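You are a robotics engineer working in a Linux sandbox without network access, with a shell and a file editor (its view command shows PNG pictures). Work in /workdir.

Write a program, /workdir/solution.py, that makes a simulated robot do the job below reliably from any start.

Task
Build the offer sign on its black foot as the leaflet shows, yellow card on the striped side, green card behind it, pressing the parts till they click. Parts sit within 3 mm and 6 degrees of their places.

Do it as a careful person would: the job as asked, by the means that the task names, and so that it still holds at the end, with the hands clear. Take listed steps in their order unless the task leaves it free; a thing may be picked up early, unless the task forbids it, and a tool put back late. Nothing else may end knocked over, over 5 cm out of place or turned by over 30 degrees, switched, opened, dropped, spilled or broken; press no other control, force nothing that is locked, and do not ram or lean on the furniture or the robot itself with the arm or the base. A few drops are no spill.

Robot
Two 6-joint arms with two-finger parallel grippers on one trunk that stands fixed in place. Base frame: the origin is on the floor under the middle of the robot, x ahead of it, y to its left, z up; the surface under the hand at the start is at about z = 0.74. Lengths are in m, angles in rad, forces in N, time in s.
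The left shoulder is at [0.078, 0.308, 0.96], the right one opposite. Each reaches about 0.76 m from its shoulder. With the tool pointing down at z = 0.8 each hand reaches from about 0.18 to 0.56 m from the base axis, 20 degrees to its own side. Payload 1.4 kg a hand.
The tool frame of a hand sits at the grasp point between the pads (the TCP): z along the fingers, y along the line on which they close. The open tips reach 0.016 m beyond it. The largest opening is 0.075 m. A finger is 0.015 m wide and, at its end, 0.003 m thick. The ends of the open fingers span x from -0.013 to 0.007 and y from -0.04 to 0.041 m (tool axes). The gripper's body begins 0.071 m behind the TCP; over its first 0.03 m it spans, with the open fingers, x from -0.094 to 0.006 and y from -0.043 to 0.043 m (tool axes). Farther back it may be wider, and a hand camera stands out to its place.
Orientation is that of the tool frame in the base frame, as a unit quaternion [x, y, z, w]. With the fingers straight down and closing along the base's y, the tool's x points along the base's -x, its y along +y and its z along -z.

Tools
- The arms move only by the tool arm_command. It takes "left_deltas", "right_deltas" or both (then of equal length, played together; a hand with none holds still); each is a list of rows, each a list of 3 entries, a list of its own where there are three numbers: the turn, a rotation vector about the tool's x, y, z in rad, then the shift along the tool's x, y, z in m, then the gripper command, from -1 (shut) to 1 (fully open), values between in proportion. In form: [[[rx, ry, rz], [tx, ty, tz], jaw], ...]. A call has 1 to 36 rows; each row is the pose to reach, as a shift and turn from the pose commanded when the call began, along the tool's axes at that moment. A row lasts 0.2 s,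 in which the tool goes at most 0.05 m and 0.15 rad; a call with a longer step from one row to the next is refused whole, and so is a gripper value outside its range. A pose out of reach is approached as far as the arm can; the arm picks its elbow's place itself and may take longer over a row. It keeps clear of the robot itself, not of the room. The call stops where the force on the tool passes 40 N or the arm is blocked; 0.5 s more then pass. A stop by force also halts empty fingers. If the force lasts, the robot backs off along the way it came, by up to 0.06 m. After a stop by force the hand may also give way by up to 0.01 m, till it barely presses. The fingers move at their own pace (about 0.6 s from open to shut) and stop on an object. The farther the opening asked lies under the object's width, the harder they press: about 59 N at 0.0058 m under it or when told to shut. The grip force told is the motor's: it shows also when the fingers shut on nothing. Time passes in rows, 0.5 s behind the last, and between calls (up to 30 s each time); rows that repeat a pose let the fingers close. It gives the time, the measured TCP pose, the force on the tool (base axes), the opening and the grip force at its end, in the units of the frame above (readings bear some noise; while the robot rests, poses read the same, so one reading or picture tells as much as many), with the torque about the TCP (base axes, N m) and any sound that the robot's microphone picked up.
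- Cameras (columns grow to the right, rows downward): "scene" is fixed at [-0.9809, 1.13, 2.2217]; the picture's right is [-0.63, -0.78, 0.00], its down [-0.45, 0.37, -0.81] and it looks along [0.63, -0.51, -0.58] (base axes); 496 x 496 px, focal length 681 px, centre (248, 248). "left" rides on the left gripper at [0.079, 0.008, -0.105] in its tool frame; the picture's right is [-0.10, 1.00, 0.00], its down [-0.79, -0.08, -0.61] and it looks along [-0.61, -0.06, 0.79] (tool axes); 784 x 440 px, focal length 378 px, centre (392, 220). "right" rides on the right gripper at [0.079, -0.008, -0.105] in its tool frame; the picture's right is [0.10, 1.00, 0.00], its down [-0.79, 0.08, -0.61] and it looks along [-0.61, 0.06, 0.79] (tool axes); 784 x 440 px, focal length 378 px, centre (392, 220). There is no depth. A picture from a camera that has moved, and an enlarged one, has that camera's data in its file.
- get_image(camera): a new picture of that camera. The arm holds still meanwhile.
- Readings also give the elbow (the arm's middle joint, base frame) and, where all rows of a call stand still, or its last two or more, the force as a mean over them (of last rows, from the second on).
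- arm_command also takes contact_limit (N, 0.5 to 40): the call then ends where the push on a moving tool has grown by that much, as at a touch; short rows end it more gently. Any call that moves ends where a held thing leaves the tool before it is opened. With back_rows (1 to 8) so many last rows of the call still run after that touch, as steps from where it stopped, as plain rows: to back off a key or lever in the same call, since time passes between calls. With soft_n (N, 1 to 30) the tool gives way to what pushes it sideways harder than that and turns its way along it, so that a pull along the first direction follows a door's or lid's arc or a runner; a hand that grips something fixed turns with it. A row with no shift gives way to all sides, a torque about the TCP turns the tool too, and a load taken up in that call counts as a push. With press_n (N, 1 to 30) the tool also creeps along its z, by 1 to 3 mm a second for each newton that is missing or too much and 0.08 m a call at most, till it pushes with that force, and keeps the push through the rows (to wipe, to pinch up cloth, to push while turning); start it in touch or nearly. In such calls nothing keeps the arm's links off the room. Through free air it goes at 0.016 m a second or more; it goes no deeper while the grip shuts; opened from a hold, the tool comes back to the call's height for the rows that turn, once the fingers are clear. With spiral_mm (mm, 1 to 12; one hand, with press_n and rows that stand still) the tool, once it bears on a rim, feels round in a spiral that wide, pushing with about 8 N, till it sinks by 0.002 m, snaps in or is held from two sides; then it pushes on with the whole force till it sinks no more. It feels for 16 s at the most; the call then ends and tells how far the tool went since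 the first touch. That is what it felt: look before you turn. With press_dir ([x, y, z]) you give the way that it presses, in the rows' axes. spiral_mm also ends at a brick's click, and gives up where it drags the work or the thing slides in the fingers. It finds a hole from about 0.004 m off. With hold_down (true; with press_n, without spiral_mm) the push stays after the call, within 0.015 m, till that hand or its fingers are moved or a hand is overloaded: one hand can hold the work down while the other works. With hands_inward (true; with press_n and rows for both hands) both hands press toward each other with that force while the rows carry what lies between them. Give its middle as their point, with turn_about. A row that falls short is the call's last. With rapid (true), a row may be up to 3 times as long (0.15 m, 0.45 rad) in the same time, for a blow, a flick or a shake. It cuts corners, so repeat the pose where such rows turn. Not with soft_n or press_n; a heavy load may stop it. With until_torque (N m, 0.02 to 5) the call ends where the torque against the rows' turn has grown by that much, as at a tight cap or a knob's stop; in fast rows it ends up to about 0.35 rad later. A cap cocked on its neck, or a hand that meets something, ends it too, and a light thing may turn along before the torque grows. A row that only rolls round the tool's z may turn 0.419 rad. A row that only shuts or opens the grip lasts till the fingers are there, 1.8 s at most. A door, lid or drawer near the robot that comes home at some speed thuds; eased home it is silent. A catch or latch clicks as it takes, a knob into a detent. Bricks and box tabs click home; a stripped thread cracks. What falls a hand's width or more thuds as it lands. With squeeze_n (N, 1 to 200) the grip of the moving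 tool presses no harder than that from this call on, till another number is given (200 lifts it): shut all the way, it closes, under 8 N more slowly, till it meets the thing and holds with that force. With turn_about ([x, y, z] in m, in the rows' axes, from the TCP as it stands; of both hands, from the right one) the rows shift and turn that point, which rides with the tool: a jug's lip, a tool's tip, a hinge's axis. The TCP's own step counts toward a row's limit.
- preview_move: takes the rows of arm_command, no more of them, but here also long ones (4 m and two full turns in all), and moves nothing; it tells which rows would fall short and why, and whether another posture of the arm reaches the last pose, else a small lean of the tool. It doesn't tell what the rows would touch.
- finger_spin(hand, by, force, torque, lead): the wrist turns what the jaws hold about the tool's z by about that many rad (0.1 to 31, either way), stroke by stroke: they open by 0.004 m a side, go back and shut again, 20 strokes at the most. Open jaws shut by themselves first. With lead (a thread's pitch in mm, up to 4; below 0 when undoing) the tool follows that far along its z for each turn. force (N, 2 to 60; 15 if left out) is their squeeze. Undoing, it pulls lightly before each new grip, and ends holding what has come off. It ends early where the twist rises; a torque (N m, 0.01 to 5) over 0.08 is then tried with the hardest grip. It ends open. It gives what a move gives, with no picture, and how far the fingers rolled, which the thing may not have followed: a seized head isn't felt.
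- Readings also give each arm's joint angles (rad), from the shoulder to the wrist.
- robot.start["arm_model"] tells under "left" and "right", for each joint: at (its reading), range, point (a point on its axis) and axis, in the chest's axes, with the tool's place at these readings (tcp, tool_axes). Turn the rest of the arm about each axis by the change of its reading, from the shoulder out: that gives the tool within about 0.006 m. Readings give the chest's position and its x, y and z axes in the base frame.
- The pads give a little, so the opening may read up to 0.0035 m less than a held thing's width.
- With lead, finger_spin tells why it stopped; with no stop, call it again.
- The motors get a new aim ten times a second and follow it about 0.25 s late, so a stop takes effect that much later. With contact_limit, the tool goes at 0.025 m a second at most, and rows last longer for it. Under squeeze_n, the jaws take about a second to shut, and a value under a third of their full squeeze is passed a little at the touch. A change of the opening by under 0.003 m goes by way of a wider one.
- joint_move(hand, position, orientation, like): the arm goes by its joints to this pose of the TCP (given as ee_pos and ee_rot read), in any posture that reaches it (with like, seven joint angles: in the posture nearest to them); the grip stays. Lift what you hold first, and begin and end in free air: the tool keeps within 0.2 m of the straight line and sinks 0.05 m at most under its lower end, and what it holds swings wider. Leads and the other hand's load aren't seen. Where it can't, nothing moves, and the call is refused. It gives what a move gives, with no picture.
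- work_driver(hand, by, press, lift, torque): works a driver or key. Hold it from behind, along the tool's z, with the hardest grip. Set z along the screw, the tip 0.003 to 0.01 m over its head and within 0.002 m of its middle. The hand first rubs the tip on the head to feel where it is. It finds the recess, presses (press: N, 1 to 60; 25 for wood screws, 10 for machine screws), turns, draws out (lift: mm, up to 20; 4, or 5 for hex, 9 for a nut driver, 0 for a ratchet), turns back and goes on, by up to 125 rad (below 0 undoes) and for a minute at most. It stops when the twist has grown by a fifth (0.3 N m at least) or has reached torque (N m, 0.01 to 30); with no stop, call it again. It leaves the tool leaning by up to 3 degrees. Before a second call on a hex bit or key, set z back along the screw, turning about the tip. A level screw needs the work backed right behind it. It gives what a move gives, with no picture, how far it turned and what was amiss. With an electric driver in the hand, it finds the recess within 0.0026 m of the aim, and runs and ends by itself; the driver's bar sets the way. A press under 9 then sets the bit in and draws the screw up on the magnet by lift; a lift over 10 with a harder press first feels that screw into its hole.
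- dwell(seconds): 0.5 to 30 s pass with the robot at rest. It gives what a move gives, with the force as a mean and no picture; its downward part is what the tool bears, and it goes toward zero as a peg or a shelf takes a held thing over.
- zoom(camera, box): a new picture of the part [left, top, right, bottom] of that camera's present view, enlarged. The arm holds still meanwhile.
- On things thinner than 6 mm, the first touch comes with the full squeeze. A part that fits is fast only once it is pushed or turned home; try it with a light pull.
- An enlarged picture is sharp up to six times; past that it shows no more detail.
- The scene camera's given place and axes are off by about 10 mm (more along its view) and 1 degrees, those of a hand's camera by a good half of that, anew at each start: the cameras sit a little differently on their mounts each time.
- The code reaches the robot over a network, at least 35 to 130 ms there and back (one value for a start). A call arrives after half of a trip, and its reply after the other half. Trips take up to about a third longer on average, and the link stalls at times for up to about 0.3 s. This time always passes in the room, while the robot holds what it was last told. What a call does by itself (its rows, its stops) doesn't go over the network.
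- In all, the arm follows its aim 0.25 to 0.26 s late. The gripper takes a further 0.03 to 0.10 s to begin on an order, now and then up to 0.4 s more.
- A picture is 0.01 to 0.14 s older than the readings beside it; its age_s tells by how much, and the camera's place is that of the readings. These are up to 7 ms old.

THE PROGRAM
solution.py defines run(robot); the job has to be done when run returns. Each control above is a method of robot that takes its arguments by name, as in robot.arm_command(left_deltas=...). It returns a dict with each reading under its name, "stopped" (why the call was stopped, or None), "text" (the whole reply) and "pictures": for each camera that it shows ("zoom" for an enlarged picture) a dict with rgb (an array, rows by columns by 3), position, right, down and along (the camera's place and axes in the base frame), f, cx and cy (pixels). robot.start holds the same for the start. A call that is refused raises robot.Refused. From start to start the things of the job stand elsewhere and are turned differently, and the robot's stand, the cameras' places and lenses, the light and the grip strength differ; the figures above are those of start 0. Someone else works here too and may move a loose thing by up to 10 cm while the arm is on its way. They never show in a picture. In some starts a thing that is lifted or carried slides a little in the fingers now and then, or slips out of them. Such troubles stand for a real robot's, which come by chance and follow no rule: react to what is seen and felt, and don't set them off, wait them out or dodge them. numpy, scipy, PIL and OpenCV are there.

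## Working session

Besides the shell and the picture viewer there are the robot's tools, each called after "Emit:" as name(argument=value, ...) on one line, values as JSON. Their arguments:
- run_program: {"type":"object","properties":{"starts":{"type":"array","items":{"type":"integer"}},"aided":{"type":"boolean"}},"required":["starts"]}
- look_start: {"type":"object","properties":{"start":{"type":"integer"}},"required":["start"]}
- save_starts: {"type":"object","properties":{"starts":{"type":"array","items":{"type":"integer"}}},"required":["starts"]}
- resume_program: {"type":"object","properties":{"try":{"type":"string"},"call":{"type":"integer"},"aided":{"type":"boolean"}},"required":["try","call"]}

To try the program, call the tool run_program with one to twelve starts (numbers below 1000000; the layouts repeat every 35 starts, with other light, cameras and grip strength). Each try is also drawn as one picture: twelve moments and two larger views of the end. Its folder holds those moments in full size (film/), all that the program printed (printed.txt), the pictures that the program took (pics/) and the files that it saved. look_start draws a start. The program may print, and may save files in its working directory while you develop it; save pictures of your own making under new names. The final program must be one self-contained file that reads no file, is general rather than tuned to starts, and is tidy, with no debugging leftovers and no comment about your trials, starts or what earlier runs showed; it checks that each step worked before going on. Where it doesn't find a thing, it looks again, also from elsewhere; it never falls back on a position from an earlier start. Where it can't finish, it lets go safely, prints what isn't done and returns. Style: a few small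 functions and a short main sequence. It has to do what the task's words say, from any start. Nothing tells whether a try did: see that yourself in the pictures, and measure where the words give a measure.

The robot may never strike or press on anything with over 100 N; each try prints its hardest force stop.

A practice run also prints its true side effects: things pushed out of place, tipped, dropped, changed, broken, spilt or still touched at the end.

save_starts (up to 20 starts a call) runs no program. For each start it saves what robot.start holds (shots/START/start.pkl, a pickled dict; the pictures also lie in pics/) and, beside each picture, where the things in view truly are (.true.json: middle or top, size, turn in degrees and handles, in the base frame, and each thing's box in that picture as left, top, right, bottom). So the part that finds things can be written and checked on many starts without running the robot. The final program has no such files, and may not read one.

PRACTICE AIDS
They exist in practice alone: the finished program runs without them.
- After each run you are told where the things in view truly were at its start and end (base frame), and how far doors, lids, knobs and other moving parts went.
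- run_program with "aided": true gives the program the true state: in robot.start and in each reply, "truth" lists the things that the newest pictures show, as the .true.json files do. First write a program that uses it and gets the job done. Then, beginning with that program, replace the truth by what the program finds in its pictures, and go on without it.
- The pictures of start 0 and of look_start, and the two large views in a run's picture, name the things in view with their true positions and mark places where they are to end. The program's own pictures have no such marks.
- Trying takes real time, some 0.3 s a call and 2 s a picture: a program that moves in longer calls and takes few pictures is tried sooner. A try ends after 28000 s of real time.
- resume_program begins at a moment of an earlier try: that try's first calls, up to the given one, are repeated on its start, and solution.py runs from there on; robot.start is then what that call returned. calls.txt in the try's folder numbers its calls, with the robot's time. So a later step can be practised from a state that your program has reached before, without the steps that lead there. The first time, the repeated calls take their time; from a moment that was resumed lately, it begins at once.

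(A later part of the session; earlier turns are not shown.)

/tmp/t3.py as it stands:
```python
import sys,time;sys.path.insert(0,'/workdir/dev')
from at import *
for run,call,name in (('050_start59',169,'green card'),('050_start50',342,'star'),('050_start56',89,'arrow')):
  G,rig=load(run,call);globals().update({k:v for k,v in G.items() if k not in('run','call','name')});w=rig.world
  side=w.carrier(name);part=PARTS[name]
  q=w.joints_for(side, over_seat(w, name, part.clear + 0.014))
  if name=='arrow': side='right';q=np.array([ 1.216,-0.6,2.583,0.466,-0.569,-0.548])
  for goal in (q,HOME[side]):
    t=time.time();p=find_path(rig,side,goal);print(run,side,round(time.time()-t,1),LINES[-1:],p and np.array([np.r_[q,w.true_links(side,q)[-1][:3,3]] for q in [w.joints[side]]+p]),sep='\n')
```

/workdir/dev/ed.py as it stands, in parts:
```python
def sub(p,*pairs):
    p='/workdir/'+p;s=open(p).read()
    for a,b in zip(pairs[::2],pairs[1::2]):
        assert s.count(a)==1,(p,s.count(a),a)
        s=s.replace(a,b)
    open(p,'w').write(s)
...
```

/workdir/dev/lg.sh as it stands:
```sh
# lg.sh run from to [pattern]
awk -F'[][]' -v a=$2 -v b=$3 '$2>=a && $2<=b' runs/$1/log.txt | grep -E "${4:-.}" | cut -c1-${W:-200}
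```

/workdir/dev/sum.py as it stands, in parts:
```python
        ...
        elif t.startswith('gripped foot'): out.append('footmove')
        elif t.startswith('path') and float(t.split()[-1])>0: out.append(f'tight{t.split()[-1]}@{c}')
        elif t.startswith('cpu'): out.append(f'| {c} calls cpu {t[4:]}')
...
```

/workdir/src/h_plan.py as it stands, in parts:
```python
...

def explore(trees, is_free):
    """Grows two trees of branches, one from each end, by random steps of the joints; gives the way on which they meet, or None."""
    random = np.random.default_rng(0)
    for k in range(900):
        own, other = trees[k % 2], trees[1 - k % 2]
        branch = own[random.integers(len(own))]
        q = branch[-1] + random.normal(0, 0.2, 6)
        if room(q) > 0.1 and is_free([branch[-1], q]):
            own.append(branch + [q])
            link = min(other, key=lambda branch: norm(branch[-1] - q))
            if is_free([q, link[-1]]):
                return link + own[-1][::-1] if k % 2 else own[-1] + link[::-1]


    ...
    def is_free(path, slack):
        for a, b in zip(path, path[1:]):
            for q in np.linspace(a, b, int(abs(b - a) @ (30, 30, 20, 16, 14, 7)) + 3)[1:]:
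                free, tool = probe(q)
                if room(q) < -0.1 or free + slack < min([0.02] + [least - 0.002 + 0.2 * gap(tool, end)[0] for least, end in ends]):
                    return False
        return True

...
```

```bash
cd /workdir && PYTHONPATH=dev:$PYTHONPATH python3 - <<'EOF'
from ed import *
sub('dev/sum.py',"elif t.startswith('path') and float(t.split()[-1])>0: out.append(f'tight{t.split()[-1]}@{c}')","elif t.startswith('path') and t.split()[-1]=='False': out.append(f'tree{t.split()[-2]}@{c}')")
sub('src/h_plan.py','''def explore(trees''','''def shortened(path, is_free):
    for k in range(len(path) - 1, 0, -1):
        if k == 1 or is_free([path[0], path[k]]):
            return path[:1] + shortened(path[k:], is_free)
    return path


def explore(trees''','''                return link + own[-1][::-1] if k % 2 else own[-1] + link[::-1]
''','''                return shortened(link + own[-1][::-1] if k % 2 else own[-1] + link[::-1], is_free)
''')
EOF
python3 dev/sum.py 12 | cut -c1-330; python3 dev/build.py; python3 /tmp/t3.py | grep path; cat dev/card.sh dev/exp7.py dev/drop.sh; cat dev/exp6.py
```

```text
051_start20 | foot@16 4.9r35 footmove | stem@40 1.4r20 x1 | arrow@73 2.6r25 x1 | frame@111 9.7l40 x1 | green@150 6.0l55 x1 | yello@189 6.3l60 ~yello@200 x1 | rail@229 3.5r10 ~frame@252 ~frame@264 x1 | star@264 3.0r25 x1 | 299 calls cpu 69
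051_start21 | foot@16 4.2r40 footmove | stem@39 1.3l20 x1 | arrow@74 4.4l0 tree10@92 tree10@92 x1 | frame@120 7.3l25 tree11@120 ~frame@125 x1 | green@154 2.0l25 tree8@169 tree8@169 ~frame@199 x1 | yello@199 5.1l35 tree5@199 tree7@217 tree7@217 x1 | rail@241 1.2r25 x1 | star@271 3.6r30 tree2@273 tree4@286 x1 | 305 calls cpu 140
051_start26 | stem@30 0.8r25 x3 | arrow@92 9.1r30 ~stem@139 x4 | frame@178 8.9r40 x1 | green@215 2.0r35 ~green@219 x1 | yello@257 5.5r55 x1 | rail@302 2.7r30 x1 | star@339 2.7r30 x1 | 371 calls cpu 84
051_start50 | foot@16 3.4l10 footmove | stem@41 1.2l20 x1 | arrow@75 2.6l25 x1 | frame@119 4.1l25 x1 | green@153 1.7l25 ~frame@190 x1 | yello@190 5.2l45 x1 | rail@225 1.2l25 ~rail@230 
   <230 TROUBLE rail the rail is not where it was> | rail@244 2.4l40 ~frame@277 x1 | star@277 4.8l35 tree4@279 tree4@290 x1 | 311 calls cpu 95
051_start55 | foot@16 5.3r40 footmove | stem@40 1.4r20 x1 | arrow@73 2.6r25 x1 | frame@111 9.2l35 x1 | green@152 5.0l50 x1 | yello@192 5.5l55 x2 | rail@234 2.1r10 x1 | star@267 2.5r25 tree4@269 x1 | 309 calls cpu 68
051_start56 | foot@17 3.7r40 footmove | stem@42 1.4r20 x1 | arrow@80 4.0l0 tree9@96 tree9@96 x2 | frame@144 7.2l25 tree5@144 ~frame@148 x1 | green@177 2.8l30 tree7@193 tree7@193 ~frame@221 x1 | yello@221 5.9l40 tree5@237 tree5@237 ~frame@261 x1 | rail@261 1.2r25 x1 | star@294 2.2r30 tree3@296 tree4@309 x1 | 328 calls cpu 83
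051_start59 | foot@21 3.7r15 footmove | stem@44 1.1r20 x1 | arrow@85 2.5r35 x1 | frame@124 9.9r50 x1 | green@159 5.6r50 tree3@161 tree5@174 ~frame@203 x1 | yello@203 6.7l55 x1 | rail@243 2.2r30 x1 | star@278 2.4r40 
   <303 None ['heard: snap, pop']> x1 | rail@309 1.7l50 tree4@309 tree6@311 ~rail@318 x0 | 333 calls cpu 77
051_start61 | stem@29 0.8r25 x1 | arrow@60 9.1r35 tree2@100 tree2@100 x3 | frame@131 9.0r40 ~frame@158 x2 | green@174 2.1r35 x1 | yello@213 5.3r50 x1 | rail@253 2.6r30 x1 | star@289 2.5r30 x1 | 326 calls cpu 83
051_start64 | stem@16 1.0r20 ~stem@32 x1 
   <55 NOTE shift 14.2 [ 0.28 -0.09]> | arrow@55 1.5r15 | arrow@78 5.7r10 x1 | frame@115 7.8r30 tree4@117 ~frame@131 x1 | green@155 1.3r30 ~green@159 ~green@165 ~green@185 x1 | yello@208 4.1r45 x1 | rail@252 2.0r25 x1 | star@285 1.8r30 tree4@287 x1 | 318 calls cpu 111
051_start65 | foot@20 3.4r10 footmove | stem@43 0.9r25 x1 | arrow@76 5.7r-5 
   <81 TROUBLE arrow the arrow is not where it was> | arrow@91 5.9r0 x1 | frame@128 7.6l35 x1 | green@165 2.0r20 x1 | yello@206 7.1r35 x1 | rail@248 3.9r5 tree4@250 tree6@261 x1 | star@280 2.1r25 x1 | 316 calls cpu 88
051_start66 | stem@16 1.1r15 x1 | arrow@56 6.6r-5 ~arrow@98 x2 | frame@121 7.5r35 x1 | green@166 5.8l55 ~green@174 tree4@180 tree4@180 x1 | yello@206 5.4r35 x1 | rail@241 4.1r-5 tree5@255 x1 | star@276 2.7r25 tree3@278 x1 | 312 calls cpu 85
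051_start67 | foot@16 3.6r10 footmove | stem@37 1.2r20 x1 | arrow@67 2.8r25 x2 | frame@115 4.6r25 x1 | green@145 6.0r-10 ~green@149 tree4@159 x1 | yello@186 6.5l65 x1 | rail@227 5.9r0 x1 | star@259 5.8r-10 x1 | 299 calls cpu 74
1971 lines
['[0]   path right 0.003 3 False']
['[0]   path right 0.003 3 False']
['[0]   path left 0.003 3 False']
['[0]   path left 0.003 3 False']
['[0]   path right 0.003 2 False']
['[0]   path right 0.0005 1 True']
# card.sh seed repeat name
python3 dev/build.py; (echo "SEED, REPEAT, WHICH = $1, $2, ['$3']"; cat dev/exp7.py) >> solution.py

def real_run(robot):
    rig = Rig(robot); world = rig.world
    survey(rig)
    rnd = np.random.default_rng([int(abs(robot.start['left_ee_pos'][0]) * 1e4), SEED])
    def get(rig, name):
        fetch(rig, name)
        if not look(rig, SIDES, [name])[name]: raise Trouble('not in hand')
    for name in WHICH:
        log('NOTE first', name)
        # a stand-in seat, so that grips are planned as in the job
        world.put('stem', 'foot', PARTS['stem'].seat, SEATED) if 0 else None
        try:
            persist(rig, get, name)
            for k in range(REPEAT):
                side = world.carrier(name); rig.axial[side] = False
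                path = [world.joints[side]] + find_path(world, rig.room, side, world.joints_for(side, over_seat(world, name, PARTS[name].clear + 0.014)))
                fine = np.vstack([np.linspace(a, b, int(abs(a - b).max() / 0.05) + 2) for a, b in zip(path, path[1:])])
                rig.drive(side, list(fine[1:2 + int((rnd.uniform(0.0, 0.7) if k == 0 else 0.9) * len(fine))]), 0.03)
                log('NOTE drop', name, world.where(name)[:3, 3])
                rig.grip(side, min(OPEN, world.width[side] + 0.035)); rig.grip(side, 0.0)
                first = [1]
                def again(rig, name):
                    if first: first.pop(); raise Trouble('dropped')
                    T = world.where(name); log('NOTE found', apply(T, SHAPES[name].centre), 'up', T[2, :3])
                    get(rig, name)
                persist(rig, again, name)
                log('NOTE GOT', name)
        except Trouble as t:
            log('NOTE GAVE UP', name, t)
            break
        set_aside(rig, name) if name == WHICH[-1] else None
        break
    stand_down(rig)

def seat_of(world, name, height=0.0):
    return raised(seat_on(world.where('foot'), name), height)
# drop.sh seed chance [list]
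python3 dev/build.py; (echo "SEED, CHANCE, WHICH = $1, $2, ${3:-STEPS}"; cat dev/exp6.py) >> solution.py

plain_bring, DROPPED = bring, set()
def bring(rig, name):
    world, side = rig.world, rig.world.carrier(name)
    rnd = np.random.default_rng([int(abs(rig.robot.start['left_ee_pos'][0]) * 1e4), STEPS.index(name), SEED])
    if name not in DROPPED and name in WHICH and rnd.random() < CHANCE:
        DROPPED.add(name)
        path = [world.joints[side]] + find_path(world, rig.room, side, world.joints_for(side, over_seat(world, name, PARTS[name].clear + 0.014)))
        fine = np.vstack([np.linspace(a, b, int(abs(a - b).max() / 0.05) + 2) for a, b in zip(path, path[1:])])
        rig.drive(side, list(fine[1:2 + int(rnd.uniform(0.05, 0.8) * len(fine))]), 0.03)
        log('NOTE drop', name, world.where(name)[:3, 3])
        rig.grip(side, min(OPEN, world.width[side] + 0.035)); rig.grip(side, 0.0)
        raise Trouble('dropped')
    plain_bring(rig, name)
```

Emit:
run_program(starts=[70,71,72,73,75,76,78,79,80,81,82,84])

```text
start 70: the program ran to its end; ended at 809 s after 455 calls; force stops 0; side effects: none; picture: runs/052_start70/film.png
truly, at the start (base frame, m): sign foot middle [0.512, -0.103, 0.757], turned -85.0 degrees; pointer arrow middle [0.318, -0.083, 0.751], turned -31.0 degrees; green offer card middle [0.465, 0.056, 0.782], turned -94.0 degrees; yellow offer card middle [0.51, 0.053, 0.782], turned -94.0 degrees; sign stem middle [0.348, -0.148, 0.784], turned -128.0 degrees; card frame middle [0.573, 0.049, 0.817], turned -94.0 degrees; top rail middle [0.415, -0.098, 0.75], turned 74.0 degrees; sale star middle [0.378, 0.002, 0.771], turned -163.0 degrees; parts block middle [0.523, 0.052, 0.758], turned -94.0 degrees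; number two block middle [0.56, -0.444, 0.756], turned -85.0 degrees; number nine block middle [0.56, -0.507, 0.756], turned -94.0 degrees; number three block middle [0.632, -0.444, 0.756], turned -91.0 degrees
truly, at the end (base frame, m): sign foot middle [0.468, -0.235, 0.757], turned -151.0 degrees; pointer arrow middle [0.446, -0.248, 0.785], turned -150.0 degrees; green offer card middle [0.471, -0.238, 0.892], turned -150.0 degrees; yellow offer card middle [0.466, -0.232, 0.892], turned -149.0 degrees; sign stem middle [0.468, -0.235, 0.8], turned -151.0 degrees; card frame middle [0.468, -0.235, 0.884], turned -149.0 degrees; top rail middle [0.468, -0.235, 0.94], turned 30.0 degrees; sale star middle [0.468, -0.235, 0.973], turned -150.0 degrees; number two block middle [0.56, -0.444, 0.756], turned -85.0 degrees; number nine block middle [0.56, -0.507, 0.756], turned -94.0 degrees; number seven block middle [0.56, -0.57, 0.756], turned -99.0 degrees
The sign is built.

start 71: the program ran to its end; ended at 552 s after 335 calls; force stops 0; side effects: none; picture: runs/052_start71/film.png
truly, at the start (base frame, m): sign foot middle [0.483, -0.098, 0.757], turned -72.0 degrees; pointer arrow middle [0.331, 0.074, 0.751], turned -10.0 degrees; green offer card middle [0.418, 0.062, 0.782], turned -92.0 degrees; yellow offer card middle [0.463, 0.06, 0.782], turned -92.0 degrees; sign stem middle [0.343, -0.074, 0.784], turned -64.0 degrees; card frame middle [0.527, 0.058, 0.817], turned -92.0 degrees; top rail middle [0.51, -0.334, 0.75], turned 10.0 degrees; sale star middle [0.317, -0.258, 0.771], turned 24.0 degrees; number two block middle [0.56, -0.444, 0.756], turned -85.0 degrees; parts block middle [0.477, 0.06, 0.758],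 turned -92.0 degrees
truly, at the end (base frame, m): sign foot middle [0.407, -0.152, 0.757], turned 15.0 degrees; pointer arrow middle [0.433, -0.145, 0.785], turned 14.0 degrees; green offer card middle [0.406, -0.149, 0.892], turned -166.0 degrees; yellow offer card middle [0.409, -0.156, 0.892], turned -166.0 degrees; sign stem middle [0.407, -0.152, 0.8], turned -76.0 degrees; card frame middle [0.407, -0.152, 0.884], turned -166.0 degrees; top rail middle [0.407, -0.152, 0.94], turned 15.0 degrees; sale star middle [0.407, -0.152, 0.973], turned 14.0 degrees; number two block middle [0.56, -0.444, 0.756], turned -85.0 degrees; number nine block middle [0.56, -0.507, 0.756], turned -94.0 degrees; number seven block middle [0.56, -0.57, 0.756], turned -99.0 degrees
The sign is built.

start 72: the program ran to its end; ended at 589 s after 350 calls; force stops 0; side effects: none; picture: runs/052_start72/film.png
truly, at the start (base frame, m): sign foot middle [0.509, -0.085, 0.757], turned -93.0 degrees; pointer arrow middle [0.36, 0.028, 0.751], turned 39.0 degrees; green offer card middle [0.447, 0.077, 0.782], turned -92.0 degrees; yellow offer card middle [0.492, 0.075, 0.782], turned -92.0 degrees; sign stem middle [0.425, -0.084, 0.784], turned -119.0 degrees; card frame middle [0.555, 0.073, 0.817], turned -92.0 degrees; top rail middle [0.331, -0.193, 0.75], turned 62.0 degrees; sale star middle [0.408, -0.191, 0.771], turned 133.0 degrees; parts block middle [0.505, 0.075, 0.758], turned -92.0 degrees; number two block middle [0.56, -0.444, 0.756], turned -85.0 degrees; offer sign leaflet middle [0.748, -0.175, 0.873], turned -100.0 degrees; number nine block middle [0.56, -0.507, 0.756], turned -94.0 degrees; number three block middle [0.632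, -0.444, 0.756], turned -91.0 degrees; number six block middle [0.632, -0.507, 0.756], turned -94.0 degrees
truly, at the end (base frame, m): sign foot middle [0.253, -0.106, 0.757], turned -90.0 degrees; pointer arrow middle [0.253, -0.132, 0.785], turned -90.0 degrees; green offer card middle [0.258, -0.106, 0.892], turned -90.0 degrees; yellow offer card middle [0.249, -0.106, 0.892], turned -90.0 degrees; sign stem middle [0.253, -0.106, 0.8], turned -180.0 degrees; card frame middle [0.253, -0.106, 0.884], turned -90.0 degrees; top rail middle [0.253, -0.106, 0.94], turned 90.0 degrees; sale star middle [0.253, -0.106, 0.973], turned -90.0 degrees; number two block middle [0.56, -0.444, 0.756], turned -85.0 degrees; number nine block middle [0.56, -0.507, 0.756], turned -94.0 degrees; number seven block middle [0.56, -0.57, 0.756], turned -99.0 degrees
The sign is built.

start 73: the program ran to its end; ended at 493 s after 293 calls; force stops 0; side effects: none; picture: runs/052_start73/film.png
truly, at the start (base frame, m): sign foot middle [0.471, -0.164, 0.757], turned -15.0 degrees; pointer arrow middle [0.345, -0.09, 0.751], turned 4.0 degrees; green offer card middle [0.43, 0.004, 0.782], turned -95.0 degrees; yellow offer card middle [0.474, 0.0, 0.782], turned -95.0 degrees; sign stem middle [0.343, -0.194, 0.784], turned -91.0 degrees; card frame middle [0.538, -0.006, 0.817], turned -95.0 degrees; top rail middle [0.514, -0.303, 0.75], turned 44.0 degrees; sale star middle [0.308, 0.053, 0.771], turned -124.0 degrees; number two block middle [0.56, -0.494, 0.756], turned -85.0 degrees; number nine block middle [0.56, -0.557, 0.756], turned -94.0 degrees; parts block middle [0.488, -0.001, 0.758], turned -95.0 degrees
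truly, at the end (base frame, m): sign foot middle [0.45, -0.222, 0.757], turned 30.0 degrees; pointer arrow middle [0.473, -0.209, 0.785], turned 30.0 degrees; green offer card middle [0.448, -0.219, 0.892], turned -150.0 degrees; yellow offer card middle [0.452, -0.226, 0.892], turned -150.0 degrees; sign stem middle [0.45, -0.222, 0.8], turned -60.0 degrees; card frame middle [0.45, -0.222, 0.884], turned -150.0 degrees; top rail middle [0.45, -0.222, 0.94], turned 30.0 degrees; sale star middle [0.45, -0.222, 0.973], turned -150.0 degrees; number two block middle [0.56, -0.494, 0.756], turned -85.0 degrees; number nine block middle [0.56, -0.557, 0.756], turned -94.0 degrees
The sign is built.

start 75: the program ran to its end; ended at 600 s after 343 calls; force stops 0; side effects: none; picture: runs/052_start75/film.png
truly, at the start (base frame, m): sign foot middle [0.578, 0.019, 0.757], turned 4.0 degrees; pointer arrow middle [0.4, 0.118, 0.751], turned -150.0 degrees; green offer card middle [0.488, 0.21, 0.782], turned -86.0 degrees; yellow offer card middle [0.533, 0.213, 0.782], turned -86.0 degrees; sign stem middle [0.476, 0.032, 0.784], turned -106.0 degrees; card frame middle [0.597, 0.218, 0.817], turned -86.0 degrees; top rail middle [0.479, -0.156, 0.75], turned 170.0 degrees; sale star middle [0.691, 0.105, 0.771], turned 75.0 degrees; parts block middle [0.547, 0.214, 0.758], turned -86.0 degrees
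truly, at the end (base frame, m): sign foot middle [0.405, -0.004, 0.757], turned -75.0 degrees; pointer arrow middle [0.411, -0.029, 0.785], turned -75.0 degrees; green offer card middle [0.409, -0.003, 0.892], turned -75.0 degrees; yellow offer card middle [0.401, -0.004, 0.892], turned -75.0 degrees; sign stem middle [0.405, -0.004, 0.8], turned -75.0 degrees; card frame middle [0.405, -0.004, 0.884], turned -75.0 degrees; top rail middle [0.405, -0.004, 0.94], turned -75.0 degrees; sale star middle [0.405, -0.004, 0.973], turned 105.0 degrees
The sign is built.

start 76: the program ran to its end; ended at 525 s after 305 calls; force stops 0; side effects: none; picture: runs/052_start76/film.png
truly, at the start (base frame, m): sign foot middle [0.441, -0.158, 0.757], turned 116.0 degrees; pointer arrow middle [0.271, 0.026, 0.751], turned 95.0 degrees; green offer card middle [0.362, 0.02, 0.782], turned -97.0 degrees; yellow offer card middle [0.407, 0.015, 0.782], turned -97.0 degrees; sign stem middle [0.415, -0.311, 0.784], turned -117.0 degrees; card frame middle [0.47, 0.007, 0.817], turned -97.0 degrees; top rail middle [0.295, -0.241, 0.75], turned -77.0 degrees; sale star middle [0.563, -0.026, 0.771], turned -95.0 degrees; number two block middle [0.51, -0.494, 0.756], turned -85.0 degrees; number nine block middle [0.51, -0.557, 0.756], turned -94.0 degrees; number three block middle [0.582, -0.494, 0.756], turned -91.0 degrees; number seven block middle [0.51, -0.62, 0.756], turned -99.0 degrees; number six block middle [0.582, -0.557, 0.756], turned -94.0 degrees; parts block middle [0.42, 0.013, 0.758], turned -97.0 degrees; number eight block middle [0.654, -0.494, 0.756], turned -91.0 degrees
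truly, at the end (base frame, m): sign foot middle [0.441, -0.158, 0.757], turned 116.0 degrees; pointer arrow middle [0.43, -0.135, 0.785], turned 116.0 degrees; green offer card middle [0.438, -0.159, 0.892], turned -64.0 degrees; yellow offer card middle [0.445, -0.156, 0.892], turned -64.0 degrees; sign stem middle [0.441, -0.158, 0.8], turned -64.0 degrees; card frame middle [0.441, -0.158, 0.884], turned 116.0 degrees; top rail middle [0.441, -0.158, 0.94], turned -64.0 degrees; sale star middle [0.441, -0.158, 0.973], turned -64.0 degrees; number two block middle [0.51, -0.494, 0.756], turned -85.0 degrees; number nine block middle [0.51, -0.557, 0.756], turned -94.0 degrees; number seven block middle [0.51, -0.62, 0.756], turned -99.0 degrees; number three block middle [0.582, -0.494, 0.756], turned -91.0 degrees; number six block middle [0.582, -0.557, 0.756], turned -94.0 degrees
The sign is built.

start 78: the program ran to its end; ended at 517 s after 308 calls; force stops 0; side effects: none; picture: runs/052_start78/film.png
truly, at the start (base frame, m): sign foot middle [0.45, -0.014, 0.757], turned -152.0 degrees; pointer arrow middle [0.299, 0.029, 0.751], turned 27.0 degrees; green offer card middle [0.393, 0.166, 0.782], turned -99.0 degrees; yellow offer card middle [0.437, 0.159, 0.782], turned -99.0 degrees; sign stem middle [0.491, -0.138, 0.784], turned -124.0 degrees; card frame middle [0.5, 0.149, 0.817], turned -99.0 degrees; top rail middle [0.354, -0.152, 0.75], turned -176.0 degrees; sale star middle [0.313, 0.239, 0.771], turned 29.0 degrees; number two block middle [0.51, -0.344, 0.756], turned -85.0 degrees; number nine block middle [0.51, -0.407, 0.756], turned -94.0 degrees; number seven block middle [0.51, -0.47, 0.756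], turned -99.0 degrees; number eight block middle [0.654, -0.344, 0.756], turned -91.0 degrees; offer sign leaflet middle [0.696, -0.068, 0.873], turned -103.0 degrees; number one block middle [0.582, -0.47, 0.756], turned -83.0 degrees; parts block middle [0.45, 0.157, 0.758], turned -99.0 degrees
truly, at the end (base frame, m): sign foot middle [0.45, -0.014, 0.757], turned -152.0 degrees; pointer arrow middle [0.427, -0.027, 0.785], turned -151.0 degrees; green offer card middle [0.452, -0.018, 0.892], turned -151.0 degrees; yellow offer card middle [0.448, -0.011, 0.892], turned -151.0 degrees; sign stem middle [0.45, -0.014, 0.8], turned -61.0 degrees; card frame middle [0.45, -0.014, 0.884], turned -151.0 degrees; top rail middle [0.45, -0.014, 0.94], turned -151.0 degrees; sale star middle [0.45, -0.014, 0.973], turned 29.0 degrees; number nine block middle [0.51, -0.407, 0.756], turned -94.0 degrees; number seven block middle [0.51, -0.47, 0.756], turned -99.0 degrees; number two block middle [0.51, -0.344, 0.756], turned -85.0 degrees; number six block middle [0.582, -0.407, 0.756], turned -94.0 degrees; number one block middle [0.582, -0.47, 0.756], turned -83.0 degrees; number three block middle [0.582, -0.344, 0.756], turned -91.0 degrees; parts block middle [0.451, 0.156, 0.758], turned -99.0 degrees
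The sign is built.

start 79: the program ran to its end; ended at 749 s after 378 calls; force stops 0; side effects: none; picture: runs/052_start79/film.png
truly, at the start (base frame, m): sign foot middle [0.48, -0.087, 0.757], turned -108.0 degrees; pointer arrow middle [0.249, -0.016, 0.751], turned 115.0 degrees; green offer card middle [0.393, 0.075, 0.782], turned -92.0 degrees; yellow offer card middle [0.438, 0.074, 0.782], turned -92.0 degrees; sign stem middle [0.397, -0.264, 0.784], turned -62.0 degrees; card frame middle [0.502, 0.072, 0.817], turned -92.0 degrees; top rail middle [0.273, -0.178, 0.75], turned 20.0 degrees; sale star middle [0.469, -0.244, 0.771], turned 72.0 degrees; number two block middle [0.51, -0.444, 0.756], turned -85.0 degrees; number nine block middle [0.51, -0.507, 0.756], turned -94.0 degrees; number three block middle [0.582, -0.444, 0.756], turned -91.0 degrees; offer sign leaflet middle [0.71, -0.17, 0.873], turned -94.0 degrees; number six block middle [0.582, -0.507, 0.756], turned -94.0 degrees; number seven block middle [0.51, -0.57, 0.756], turned -99.0 degrees; parts block middle [0.452, 0.073, 0.758], turned -92.0 degrees; number eight block middle [0.654, -0.444, 0.756], turned -91.0 degrees
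truly, at the end (base frame, m): sign foot middle [0.456, -0.091, 0.757], turned -95.0 degrees; pointer arrow middle [0.453, -0.117, 0.785], turned -96.0 degrees; green offer card middle [0.46, -0.091, 0.892], turned -95.0 degrees; yellow offer card middle [0.452, -0.091, 0.892], turned -95.0 degrees; sign stem middle [0.456, -0.091, 0.8], turned -6.0 degrees; card frame middle [0.456, -0.091, 0.884], turned -95.0 degrees; top rail middle [0.456, -0.091, 0.94], turned -95.0 degrees; sale star middle [0.456, -0.091, 0.973], turned 85.0 degrees; number two block middle [0.51, -0.444, 0.756], turned -85.0 degrees; number nine block middle [0.51, -0.507, 0.756], turned -94.0 degrees; number seven block middle [0.51, -0.57, 0.756], turned -99.0 degrees; number three block middle [0.582, -0.444, 0.756], turned -91.0 degrees; number six block middle [0.582, -0.507, 0.756], turned -94.0 degrees
The sign is built.

start 80: the program ran to its end; ended at 582 s after 350 calls; force stops 0; side effects: none; picture: runs/052_start80/film.png
truly, at the start (base frame, m): sign foot middle [0.457, -0.097, 0.757], turned 117.0 degrees; pointer arrow middle [0.321, -0.029, 0.751], turned 178.0 degrees; green offer card middle [0.413, 0.067, 0.782], turned -93.0 degrees; yellow offer card middle [0.458, 0.065, 0.782], turned -93.0 degrees; sign stem middle [0.408, -0.229, 0.784], turned -67.0 degrees; card frame middle [0.522, 0.062, 0.817], turned -93.0 degrees; top rail middle [0.333, -0.172, 0.75], turned 54.0 degrees; sale star middle [0.294, 0.071, 0.771], turned -144.0 degrees; number two block middle [0.56, -0.444, 0.756], turned -85.0 degrees; parts block middle [0.472, 0.065, 0.758], turned -93.0 degrees; number nine block middle [0.56, -0.507, 0.756], turned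 -94.0 degrees; number three block middle [0.632, -0.444, 0.756], turned -91.0 degrees
truly, at the end (base frame, m): sign foot middle [0.457, -0.165, 0.757], turned 165.0 degrees; pointer arrow middle [0.431, -0.158, 0.785], turned 165.0 degrees; green offer card middle [0.455, -0.169, 0.892], turned 165.0 degrees; yellow offer card middle [0.458, -0.16, 0.892], turned 165.0 degrees; sign stem middle [0.457, -0.165, 0.8], turned -105.0 degrees; card frame middle [0.457, -0.165, 0.884], turned -15.0 degrees; top rail middle [0.457, -0.165, 0.94], turned -15.0 degrees; sale star middle [0.457, -0.165, 0.973], turned 165.0 degrees; number two block middle [0.56, -0.444, 0.756], turned -85.0 degrees; number nine block middle [0.56, -0.507, 0.756], turned -94.0 degrees; number seven block middle [0.56, -0.57, 0.756], turned -99.0 degrees
The sign is built.

start 81: the program ran to its end; ended at 509 s after 291 calls; force stops 0; side effects: none; picture: runs/052_start81/film.png
truly, at the start (base frame, m): sign foot middle [0.449, -0.13, 0.757], turned -98.0 degrees; pointer arrow middle [0.283, 0.029, 0.751], turned 53.0 degrees; green offer card middle [0.398, 0.036, 0.782], turned -97.0 degrees; yellow offer card middle [0.442, 0.031, 0.782], turned -97.0 degrees; sign stem middle [0.391, -0.27, 0.784], turned -110.0 degrees; card frame middle [0.506, 0.023, 0.817], turned -97.0 degrees; top rail middle [0.528, -0.361, 0.75], turned -117.0 degrees; sale star middle [0.551, -0.171, 0.771], turned 71.0 degrees; number two block middle [0.51, -0.494, 0.756], turned -85.0 degrees; parts block middle [0.456, 0.029, 0.758], turned -97.0 degrees; number nine block middle [0.51, -0.557, 0.756], turned -94.0 degrees; number three block middle [0.582, -0.494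, 0.756], turned -91.0 degrees; offer sign leaflet middle [0.702, -0.174, 0.873], turned -94.0 degrees; number six block middle [0.582, -0.557, 0.756], turned -94.0 degrees; number seven block middle [0.51, -0.62, 0.756], turned -99.0 degrees
truly, at the end (base frame, m): sign foot middle [0.289, -0.118, 0.757], turned 30.0 degrees; pointer arrow middle [0.312, -0.105, 0.785], turned 30.0 degrees; green offer card middle [0.287, -0.115, 0.892], turned -150.0 degrees; yellow offer card middle [0.291, -0.121, 0.892], turned -150.0 degrees; sign stem middle [0.289, -0.118, 0.8], turned 30.0 degrees; card frame middle [0.289, -0.118, 0.884], turned -150.0 degrees; top rail middle [0.289, -0.118, 0.94], turned -150.0 degrees; sale star middle [0.289, -0.118, 0.973], turned 30.0 degrees; number two block middle [0.51, -0.494, 0.756], turned -85.0 degrees; number nine block middle [0.51, -0.557, 0.756], turned -94.0 degrees; number seven block middle [0.51, -0.62, 0.756], turned -99.0 degrees; number three block middle [0.582, -0.494, 0.756], turned -91.0 degrees; number six block middle [0.582, -0.557, 0.756], turned -94.0 degrees
The sign is built.

start 82: the program ran to its end; ended at 541 s after 302 calls; force stops 0; side effects: none; picture: runs/052_start82/film.png
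truly, at the start (base frame, m): sign foot middle [0.478, -0.172, 0.757], turned 83.0 degrees; pointer arrow middle [0.469, -0.06, 0.751], turned -166.0 degrees; green offer card middle [0.428, 0.054, 0.782], turned -91.0 degrees; yellow offer card middle [0.473, 0.053, 0.782], turned -91.0 degrees; sign stem middle [0.398, -0.117, 0.784], turned -128.0 degrees; card frame middle [0.536, 0.052, 0.817], turned -91.0 degrees; top rail middle [0.299, -0.143, 0.75], turned 142.0 degrees; sale star middle [0.392, -0.288, 0.771], turned -81.0 degrees; number two block middle [0.51, -0.444, 0.756], turned -85.0 degrees; number nine block middle [0.51, -0.507, 0.756], turned -94.0 degrees; number three block middle [0.582, -0.444, 0.756], turned -91.0 degrees; number seven block middle [0.51, -0.57, 0.756], turned -99.0 degrees; parts block middle [0.486, 0.053, 0.758], turned -91.0 degrees; number six block middle [0.582, -0.507, 0.756], turned -94.0 degrees
truly, at the end (base frame, m): sign foot middle [0.478, -0.172, 0.757], turned 83.0 degrees; pointer arrow middle [0.481, -0.145, 0.785], turned 83.0 degrees; green offer card middle [0.474, -0.171, 0.892], turned -97.0 degrees; yellow offer card middle [0.482, -0.172, 0.892], turned -97.0 degrees; sign stem middle [0.478, -0.172, 0.8], turned 173.0 degrees; card frame middle [0.478, -0.172, 0.884], turned -97.0 degrees; top rail middle [0.478, -0.172, 0.94], turned 83.0 degrees; sale star middle [0.478, -0.172, 0.973], turned -97.0 degrees; number two block middle [0.51, -0.444, 0.756], turned -85.0 degrees; number nine block middle [0.51, -0.507, 0.756], turned -94.0 degrees; number seven block middle [0.51, -0.57, 0.756], turned -99.0 degrees; number three block middle [0.582, -0.444, 0.756], turned -91.0 degrees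; number six block middle [0.582, -0.507, 0.756], turned -94.0 degrees
The sign is built.

start 84: the program ran to its end; ended at 566 s after 331 calls; force stops 0; side effects: none; picture: runs/052_start84/film.png
truly, at the start (base frame, m): sign foot middle [0.515, -0.094, 0.757], turned -99.0 degrees; pointer arrow middle [0.312, -0.044, 0.751], turned 119.0 degrees; green offer card middle [0.447, 0.082, 0.782], turned -96.0 degrees; yellow offer card middle [0.491, 0.078, 0.782], turned -96.0 degrees; sign stem middle [0.405, -0.155, 0.784], turned -79.0 degrees; card frame middle [0.555, 0.071, 0.817], turned -96.0 degrees; top rail middle [0.371, -0.239, 0.75], turned -127.0 degrees; sale star middle [0.6, -0.096, 0.771], turned 73.0 degrees; number two block middle [0.56, -0.394, 0.756], turned -85.0 degrees; parts block middle [0.505, 0.076, 0.758], turned -96.0 degrees; number nine block middle [0.56, -0.457, 0.756], turned -94.0 degrees; number three block middle [0.632, -0.394, 0.756], turned -91.0 degrees; number seven block middle [0.56, -0.52, 0.756], turned -99.0 degrees; number six block middle [0.632, -0.457, 0.756], turned -94.0 degrees; offer sign leaflet middle [0.732, -0.048, 0.873], turned -91.0 degrees
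truly, at the end (base frame, m): sign foot middle [0.442, -0.065, 0.757], turned 180.0 degrees; pointer arrow middle [0.415, -0.065, 0.785], turned 180.0 degrees; green offer card middle [0.441, -0.069, 0.892], turned 179.0 degrees; yellow offer card middle [0.442, -0.061, 0.892], turned 0.0 degrees; sign stem middle [0.442, -0.065, 0.8], turned -90.0 degrees; card frame middle [0.442, -0.065, 0.884], turned 180.0 degrees; top rail middle [0.442, -0.065, 0.94], turned -180.0 degrees; sale star middle [0.442, -0.065, 0.973], turned 0.0 degrees; number nine block middle [0.56, -0.457, 0.756], turned -94.0 degrees; number two block middle [0.56, -0.394, 0.756], turned -85.0 degrees; number seven block middle [0.56, -0.52, 0.756], turned -99.0 degrees
The sign is built.
```

```bash
cd /workdir && cp solution.py dev/old/solution_052.py && python3 dev/sum.py 12 | sed -E 's/ tree[0-9]+@[0-9]+//g' | cut -c1-260
```

```text
052_start70 | foot@19 3.5r10 footmove | stem@41 1.1r30 x1 | arrow@81 4.0r15 
   <219 TROUBLE arrow the arrow would not go in> x16 | frame@271 9.1r40 ~frame@295 x1 | green@311 1.8r30 x1 | yello@352 4.4r40 ~yello@356 ~yello@361 x1 | rail@389 1.5r25 x1 | star@419 1.8r30 x1 | 455 calls cpu 105
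052_start71 | foot@16 3.5r0 footmove | stem@37 1.0r20 x2 | arrow@80 4.1r0 x2 | frame@126 7.4l35 x1 | green@164 1.2r25 ~frame@217 x1 | yello@217 4.2r50 x1 | rail@264 1.3r25 x1 | star@298 3.2r10 x1 | 335 calls cpu 83
052_start72 | foot@17 3.9r15 footmove | stem@39 1.3r15 x1 | arrow@72 5.0l10 x6 | frame@169 7.2l25 ~frame@172 x1 | green@209 1.7l25 x1 | yello@247 4.9l45 x1 | rail@284 1.7r20 ~frame@308 x1 | star@316 2.4r15 x1 | 350 calls cpu 92
052_start73 | foot@16 3.3r10 footmove | stem@39 1.2r20 x1 | arrow@72 3.1r15 x2 | frame@113 7.7r25 x1 | green@150 1.4r25 ~green@156 x1 | yello@188 4.8r50 ~yello@193 x1 | rail@227 1.1r25 x1 | star@259 1.7r30 x1 | 293 calls cpu 76
052_start75 | foot@25 7.0l40 footmove | stem@48 1.3l20 x1 | arrow@84 2.4r30 x2 | frame@144 7.4l25 x1 | green@182 2.2l30 x1 | yello@226 5.5l45 ~frame@274 x1 | rail@274 2.1r25 x1 | star@305 14.0l45 x1 | 343 calls cpu 91
052_start76 | stem@16 0.9r25 x1 | arrow@53 2.7r20 x2 | frame@109 4.4r25 x1 | green@142 4.1l55 x1 | yello@186 4.9l55 x1 | rail@224 2.8r15 
   <229 TROUBLE rail the rail is not where it was> | rail@239 2.8r15 x1 | star@270 9.6r35 x1 | 305 calls cpu 97
052_start78 | stem@30 1.3r20 x1 | arrow@76 5.9l-10 x1 | frame@113 7.2l25 x1 | green@146 1.6r30 x1 | yello@188 6.5r45 x1 | rail@223 1.6r25 x1 | star@254 10.2l35 
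   <279 None ['heard: snap, pop']> ~rail@285 x1 | rail@285 1.3r45 x0 | 308 calls cpu 97
052_start79 | foot@20 3.4r20 footmove 
   <37 stopped in row 10 (right hand): the held thing left the tool; the commanded pose is now the measured one ['stopped in row 10 (right hand): the he> 
   <39 TROUBLE foot the right arm was stopped: stopped in row 10 (right hand): the held thing left the tool; the commanded pose is now th> | stem@49 1.5r20 x1 | arrow@81 5.6r5 x1 | frame@123 7.5r30 x1 | green@165 3.2r40 ~green@169 ~green@171 x1 | yello@208 8.7
   <245 TROUBLE yellow card the frame is not seen where it should be> x2 | rail@279 6.5r-5 
   <293 stopped in row 11 (right hand): the held thing left the tool; the commanded pose is now the measured one ['heard: thud', 'stopped in row 11 (righ> 
   <295 TROUBLE rail the right arm was stopped: stopped in row 11 (right hand): the held thing left the tool; the commanded pose is now th> | rail@311 8.2r-5 x1 | star@346 3.1r30 x1 | 378 calls cpu 209
052_start80 | foot@20 3.5r0 footmove | stem@43 1.2r20 x1 | arrow@77 2.5r25 x2 | frame@135 8.0r30 x1 | green@175 1.8r25 ~frame@224 x1 | yello@224 4.5r40 ~frame@266 x1 | rail@266 3.7r40 x1 | star@298 4.2r10 
   <325 None ['heard: pop']> x1 | rail@330 1.6r45 x0 | 350 calls cpu 99
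052_start81 | foot@16 3.4r5 footmove | stem@37 1.3r15 x1 | arrow@70 3.8r0 x1 | frame@109 5.2r25 x1 | green@148 1.8r25 ~green@152 x1 | yello@188 4.1r45 x1 | rail@225 1.4r25 x1 | star@254 3.6r40 x1 | 291 calls cpu 82
052_start82 | stem@16 0.9r20 x1 | arrow@55 9.3r35 ~foot@119 x2 | frame@119 7.7r35 x1 | green@160 3.9r40 ~frame@199 x1 | yello@199 7.6r50 x1 | rail@236 4.2r-5 ~frame@268 x1 | star@268 4.1r25 ~rail@291 x1 | 302 calls cpu 86
052_start84 | foot@16 3.6r20 footmove | stem@38 1.1r25 x1 | arrow@75 2.1l30 x4 | frame@146 7.6l30 x1 | green@182 4.3r25 ~frame@208 x1 | yello@224 5.7l50 x1 | rail@263 1.3r25 ~frame@286 x1 | star@298 4.4r45 x1 | 331 calls cpu 84
```

View /workdir/runs/052_start70/film.png

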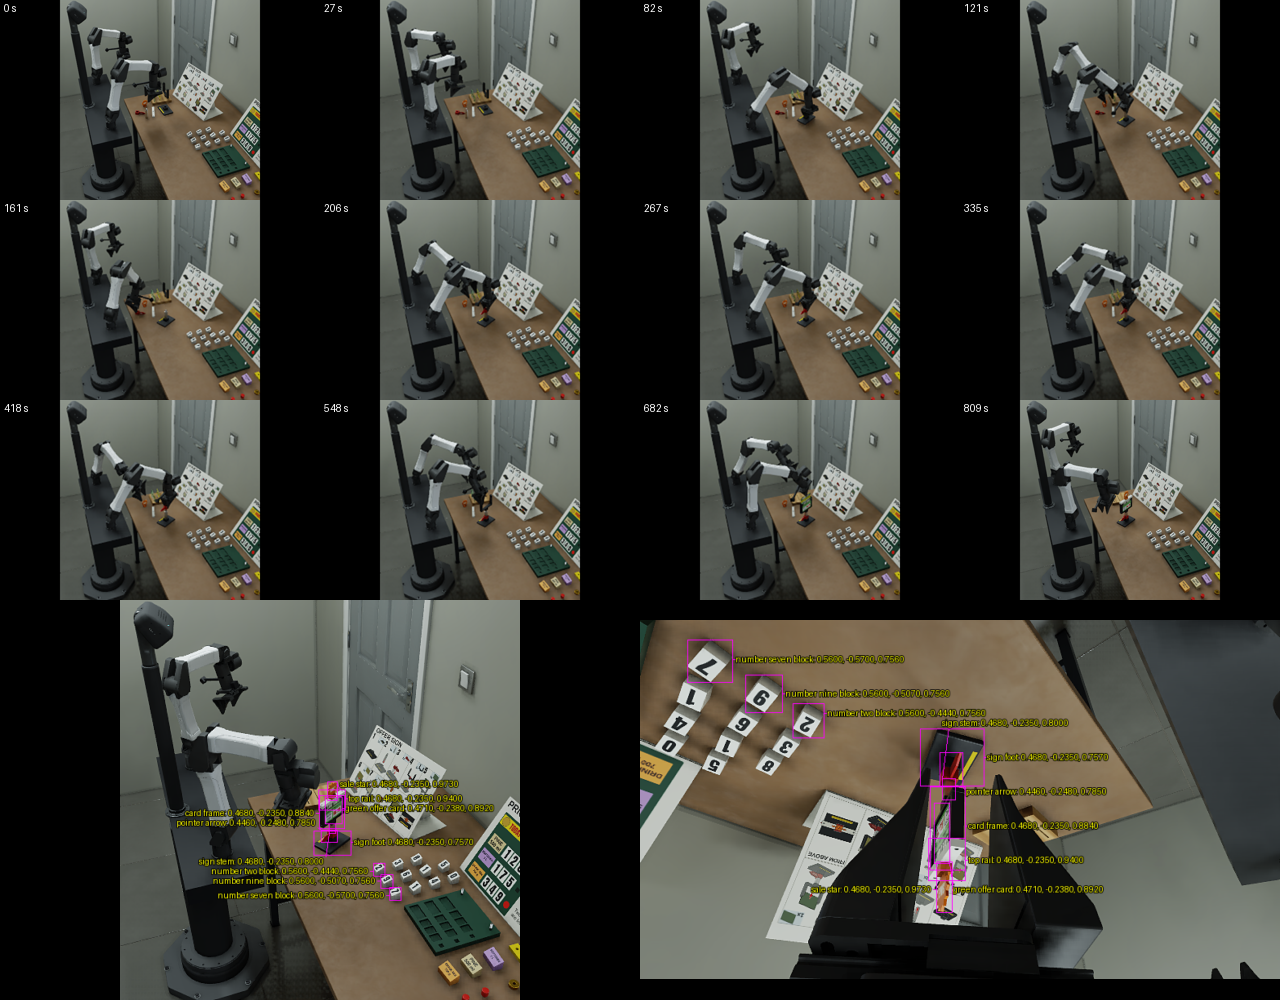

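```bash
cd /workdir && W=150 sh dev/lg.sh 052_start70 95 271 '  sink|  off|TROUBLE|path' | sed -E 's/ +/ /g' | cut -c1-110 | head -60; W=150 sh dev/lg.sh 052_start70 100 112 'fit'
```

```text
[98] path right 0.0005 3 True
[99] path left 0.0005 1 True
[99] path left 0.0005 1 True
[102] off arrow [-1.3 -0.07 86.91 0.05 0.43 -0.62] [0.27 0.29 0.25 0.36 0.31 0.52]
[107] off arrow [-0.73 0.29 60.89 0.03 0.23 -0.27] [0.2 0.21 0.21 0.31 0.25 0.41]
[111] off arrow [ 0.71 -0.63 58.99 -0.1 -0.25 0.09] [0.18 0.2 0.2 0.28 0.23 0.38]
[114] off arrow [ 0.33 -0.45 58.34 -0.01 0. 0.12] [0.17 0.19 0.2 0.26 0.21 0.36]
[115] sink 51.0 [ 0.34 -0.36 56.43 0.05 0.08 0.03] [-1.4 0.1 3.7] [ 0.04 0.07 0.38 -0.37 0.02 0.14]
[119] off arrow [-0.61 0.23 60.42 0.1 0.1 0.05] [0.18 0.19 0.2 0.25 0.25 0.36]
[122] off arrow [-0.11 0.19 59.24 0.11 0.09 -0.03] [0.16 0.18 0.19 0.23 0.22 0.34]
[123] sink 51.0 [-0.49 0.58 56.58 0.2 0.3 -0.03] [0.4 0.3 3.2] [-0.06 0.11 0.29 -0.32 0.03 0.1 ]
[124] sink 67.0 [ 2.02 -0.42 61.53 -0.12 -0.57 -0.05] [-0.6 0.9 -0.4] [-0.06 0.11 0.29 -0.32 0.03 0.1 ]
[124] path left 0.0005 1 True
[124] path left 0.0005 1 True
[127] off arrow [ 1.77 -0.52 61.28 -0.04 -0.58 0.15] [0.23 0.2 0.22 0.29 0.3 0.35]
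[133] off arrow [ 0.19 -1.19 58.77 0.11 -0.07 0.35] [0.2 0.19 0.21 0.26 0.24 0.32]
[136] off arrow [ 0.18 0.27 60.05 0.21 -0.06 0.04] [0.19 0.18 0.2 0.24 0.21 0.3 ]
[137] sink 51.0 [ 0.41 0.1 56.56 0.13 -0.07 0.03] [ 1.2 -0.3 3.7] [-0.11 0.18 0.09 -0.1 0.03 0.04]
[140] off arrow [ 0.02 0.61 59.44 0.18 -0.05 0.07] [0.2 0.17 0.2 0.23 0.25 0.3 ]
[141] sink 51.0 [ 0.47 0.57 56.7 0.2 -0.08 0.02] [-0.2 0.4 3.1] [-0.11 0.18 0.09 -0.1 0.03 0.04]
[145] off arrow [-0.41 0.39 59.17 0.09 0.18 0.14] [0.2 0.17 0.2 0.23 0.25 0.29]
[146] sink 51.0 [-1.05 0.95 56.65 0.26 0.36 0.05] [0.9 1. 3.6] [-0.03 0.13 0.16 -0.28 0.1 0.02]
[147] sink 67.0 [ 1.74 -0.62 61.09 -0.2 -0.46 -0.01] [-0.6 0.3 -0.6] [-0.03 0.13 0.16 -0.28 0.1 0.02]
[147] path left 0.0005 4 True
[147] path left 0.0005 4 True
[151] off arrow [ 1.2 -0.21 61.57 -0.07 -0.55 0.16] [0.21 0.2 0.22 0.28 0.27 0.31]
[155] off arrow [ 0.36 -0.44 58.74 -0.19 -0.11 0.03] [0.18 0.18 0.21 0.25 0.21 0.29]
[156] sink 51.0 [-0.69 -0.03 56.72 -0.09 0.22 -0.07] [1.6 0. 4.1] [-0.06 0. 0.29 -0.27 0.14 -0.06]
[162] off arrow [ 0.02 0.31 59.55 -0.12 0.15 -0.04] [0.18 0.17 0.2 0.23 0.23 0.28]
[163] sink 51.0 [-0.29 0.82 56.52 0.04 0.22 -0.27] [0.4 0. 4. ] [-0.21 0.1 0.15 -0.23 -0.06 0.08]
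[170] off arrow [-1.25 -0.28 60.17 0.08 0.18 0.09] [0.18 0.17 0.19 0.23 0.23 0.28]
[173] off arrow [-0.78 -0.52 60.16 0.03 0.08 0.12] [0.17 0.16 0.19 0.21 0.19 0.26]
[174] sink 51.0 [ 0.27 -0.82 56.45 0.05 0.06 -0.01] [-0.9 0.3 3.9] [ 0.19 0.06 0.22 -0.14 -0.02 -0.1 ]
[175] sink 67.0 [ 1.86 -1.08 61.76 -0.06 -0.5 0.07] [ 0.4 0.3 -0.6] [ 0.19 0.06 0.22 -0.14 -0.02 -0.1 ]
[175] path left 0.0005 4 True
[175] path left 0.0005 4 True
[179] off arrow [ 1.27 -1.43 61.64 -0.05 -0.4 0.2 ] [0.22 0.19 0.2 0.28 0.27 0.28]
[185] off arrow [ 0.38 0.69 59.74 0.1 0.27 0.35] [0.19 0.17 0.19 0.25 0.22 0.26]
[186] sink 51.0 [ 0.68 0.76 56.63 0.13 0.27 0.4 ] [0.3 0.5 3.2] [-0.19 -0.11 0.49 -0.33 0.22 0.37]
[190] off arrow [-0.82 0.6 60.01 -0.02 0.22 0.21] [0.19 0.17 0.19 0.23 0.24 0.25]
[191] sink 51.0 [-1.02 0.91 56.67 0.12 0.28 0.13] [0.2 0.2 3.4] [-0.01 0.15 0.06 -0.13 0.2 0.1 ]
[196] off arrow [-0.5 -1.32 60.19 -0.03 0.04 -0.13] [0.19 0.17 0.19 0.22 0.23 0.25]
[200] off arrow [ 1.43 -0.87 58.66 -0.17 -0.12 -0.29] [0.17 0.16 0.18 0.21 0.19 0.24]
[205] off arrow [-0.01 -1.11 59.61 0.08 0.09 0.18] [0.17 0.15 0.18 0.2 0.18 0.24]
[206] sink 51.0 [-0.84 -0.44 56.51 0.14 0.31 0.18] [1. 1. 2.7] [ 0.09 -0.09 0.3 -0.16 0.03 0.07]
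[207] sink 67.0 [ 1.39 -0.94 62.43 -0.09 -0.58 0.11] [-0.6 0.3 -1. ] [ 0.09 -0.09 0.3 -0.16 0.03 0.07]
[207] path left 0.003 4 True
[207] path left 0.003 4 True
[211] off arrow [ 1.14 -0.84 63.02 -0.08 -0.46 0.19] [0.21 0.19 0.21 0.27 0.26 0.27]
[218] off arrow [ 0.82 0.79 58.94 -0.06 0.02 -0.02] [0.18 0.17 0.19 0.23 0.2 0.26]
[219] sink 51.0 [ 0.24 0.91 56.53 -0.02 0.13 -0.01] [0.5 0.4 3.2] [-0.35 0.15 0.1 0.01 0.15 0.15]
[219] TROUBLE arrow the arrow would not go in
[222] path left 0.0005 1 True
[223] path right 0.0005 1 True
[226] path left 0.0005 1 True
[228] path left 0.0005 1 True
[229] path right 0.0005 1 True
[230] path right 0.0005 1 True
[231] path left 0.0005 1 True
[231] path left 0.0005 1 True
[102]     fit r f621 foot q0.72 sh0.51 n257 su1 e1.44
[102]     fit l f966 stem q0.74 sh0.70 n193 su0 e1.53
[102]     fit r f621 stem q0.74 sh0.48 n90 su1 e1.44
[102]     fit l f966 arrow q0.77 sh0.78 n185 su0 e1.53
[102]     fit r f621 arrow q0.75 sh0.93 n292 su0 e1.44
[107]     fit r f619 foot q0.75 sh0.59 n317 su0 e1.50
[107]     fit l f1213 stem q0.71 sh0.46 n157 su2 e1.53
[107]     fit r f619 stem q0.74 sh0.24 n51 su1 e1.50
[107]     fit l f1213 arrow q0.78 sh0.77 n229 su1 e1.53
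[107]     fit r f619 arrow q0.75 sh0.93 n290 su0 e1.50
[111]     fit r f620 foot q0.72 sh0.59 n315 su1 e1.50
[111]     fit l f1239 stem q0.73 sh0.29 n82 su1 e1.53
[111]     fit r f620 stem q0.73 sh0.20 n43 su0 e1.50
[111]     fit l f1239 arrow q0.75 sh0.76 n232 su0 e1.53
[111]     fit r f620 arrow q0.74 sh0.93 n291 su0 e1.50
```

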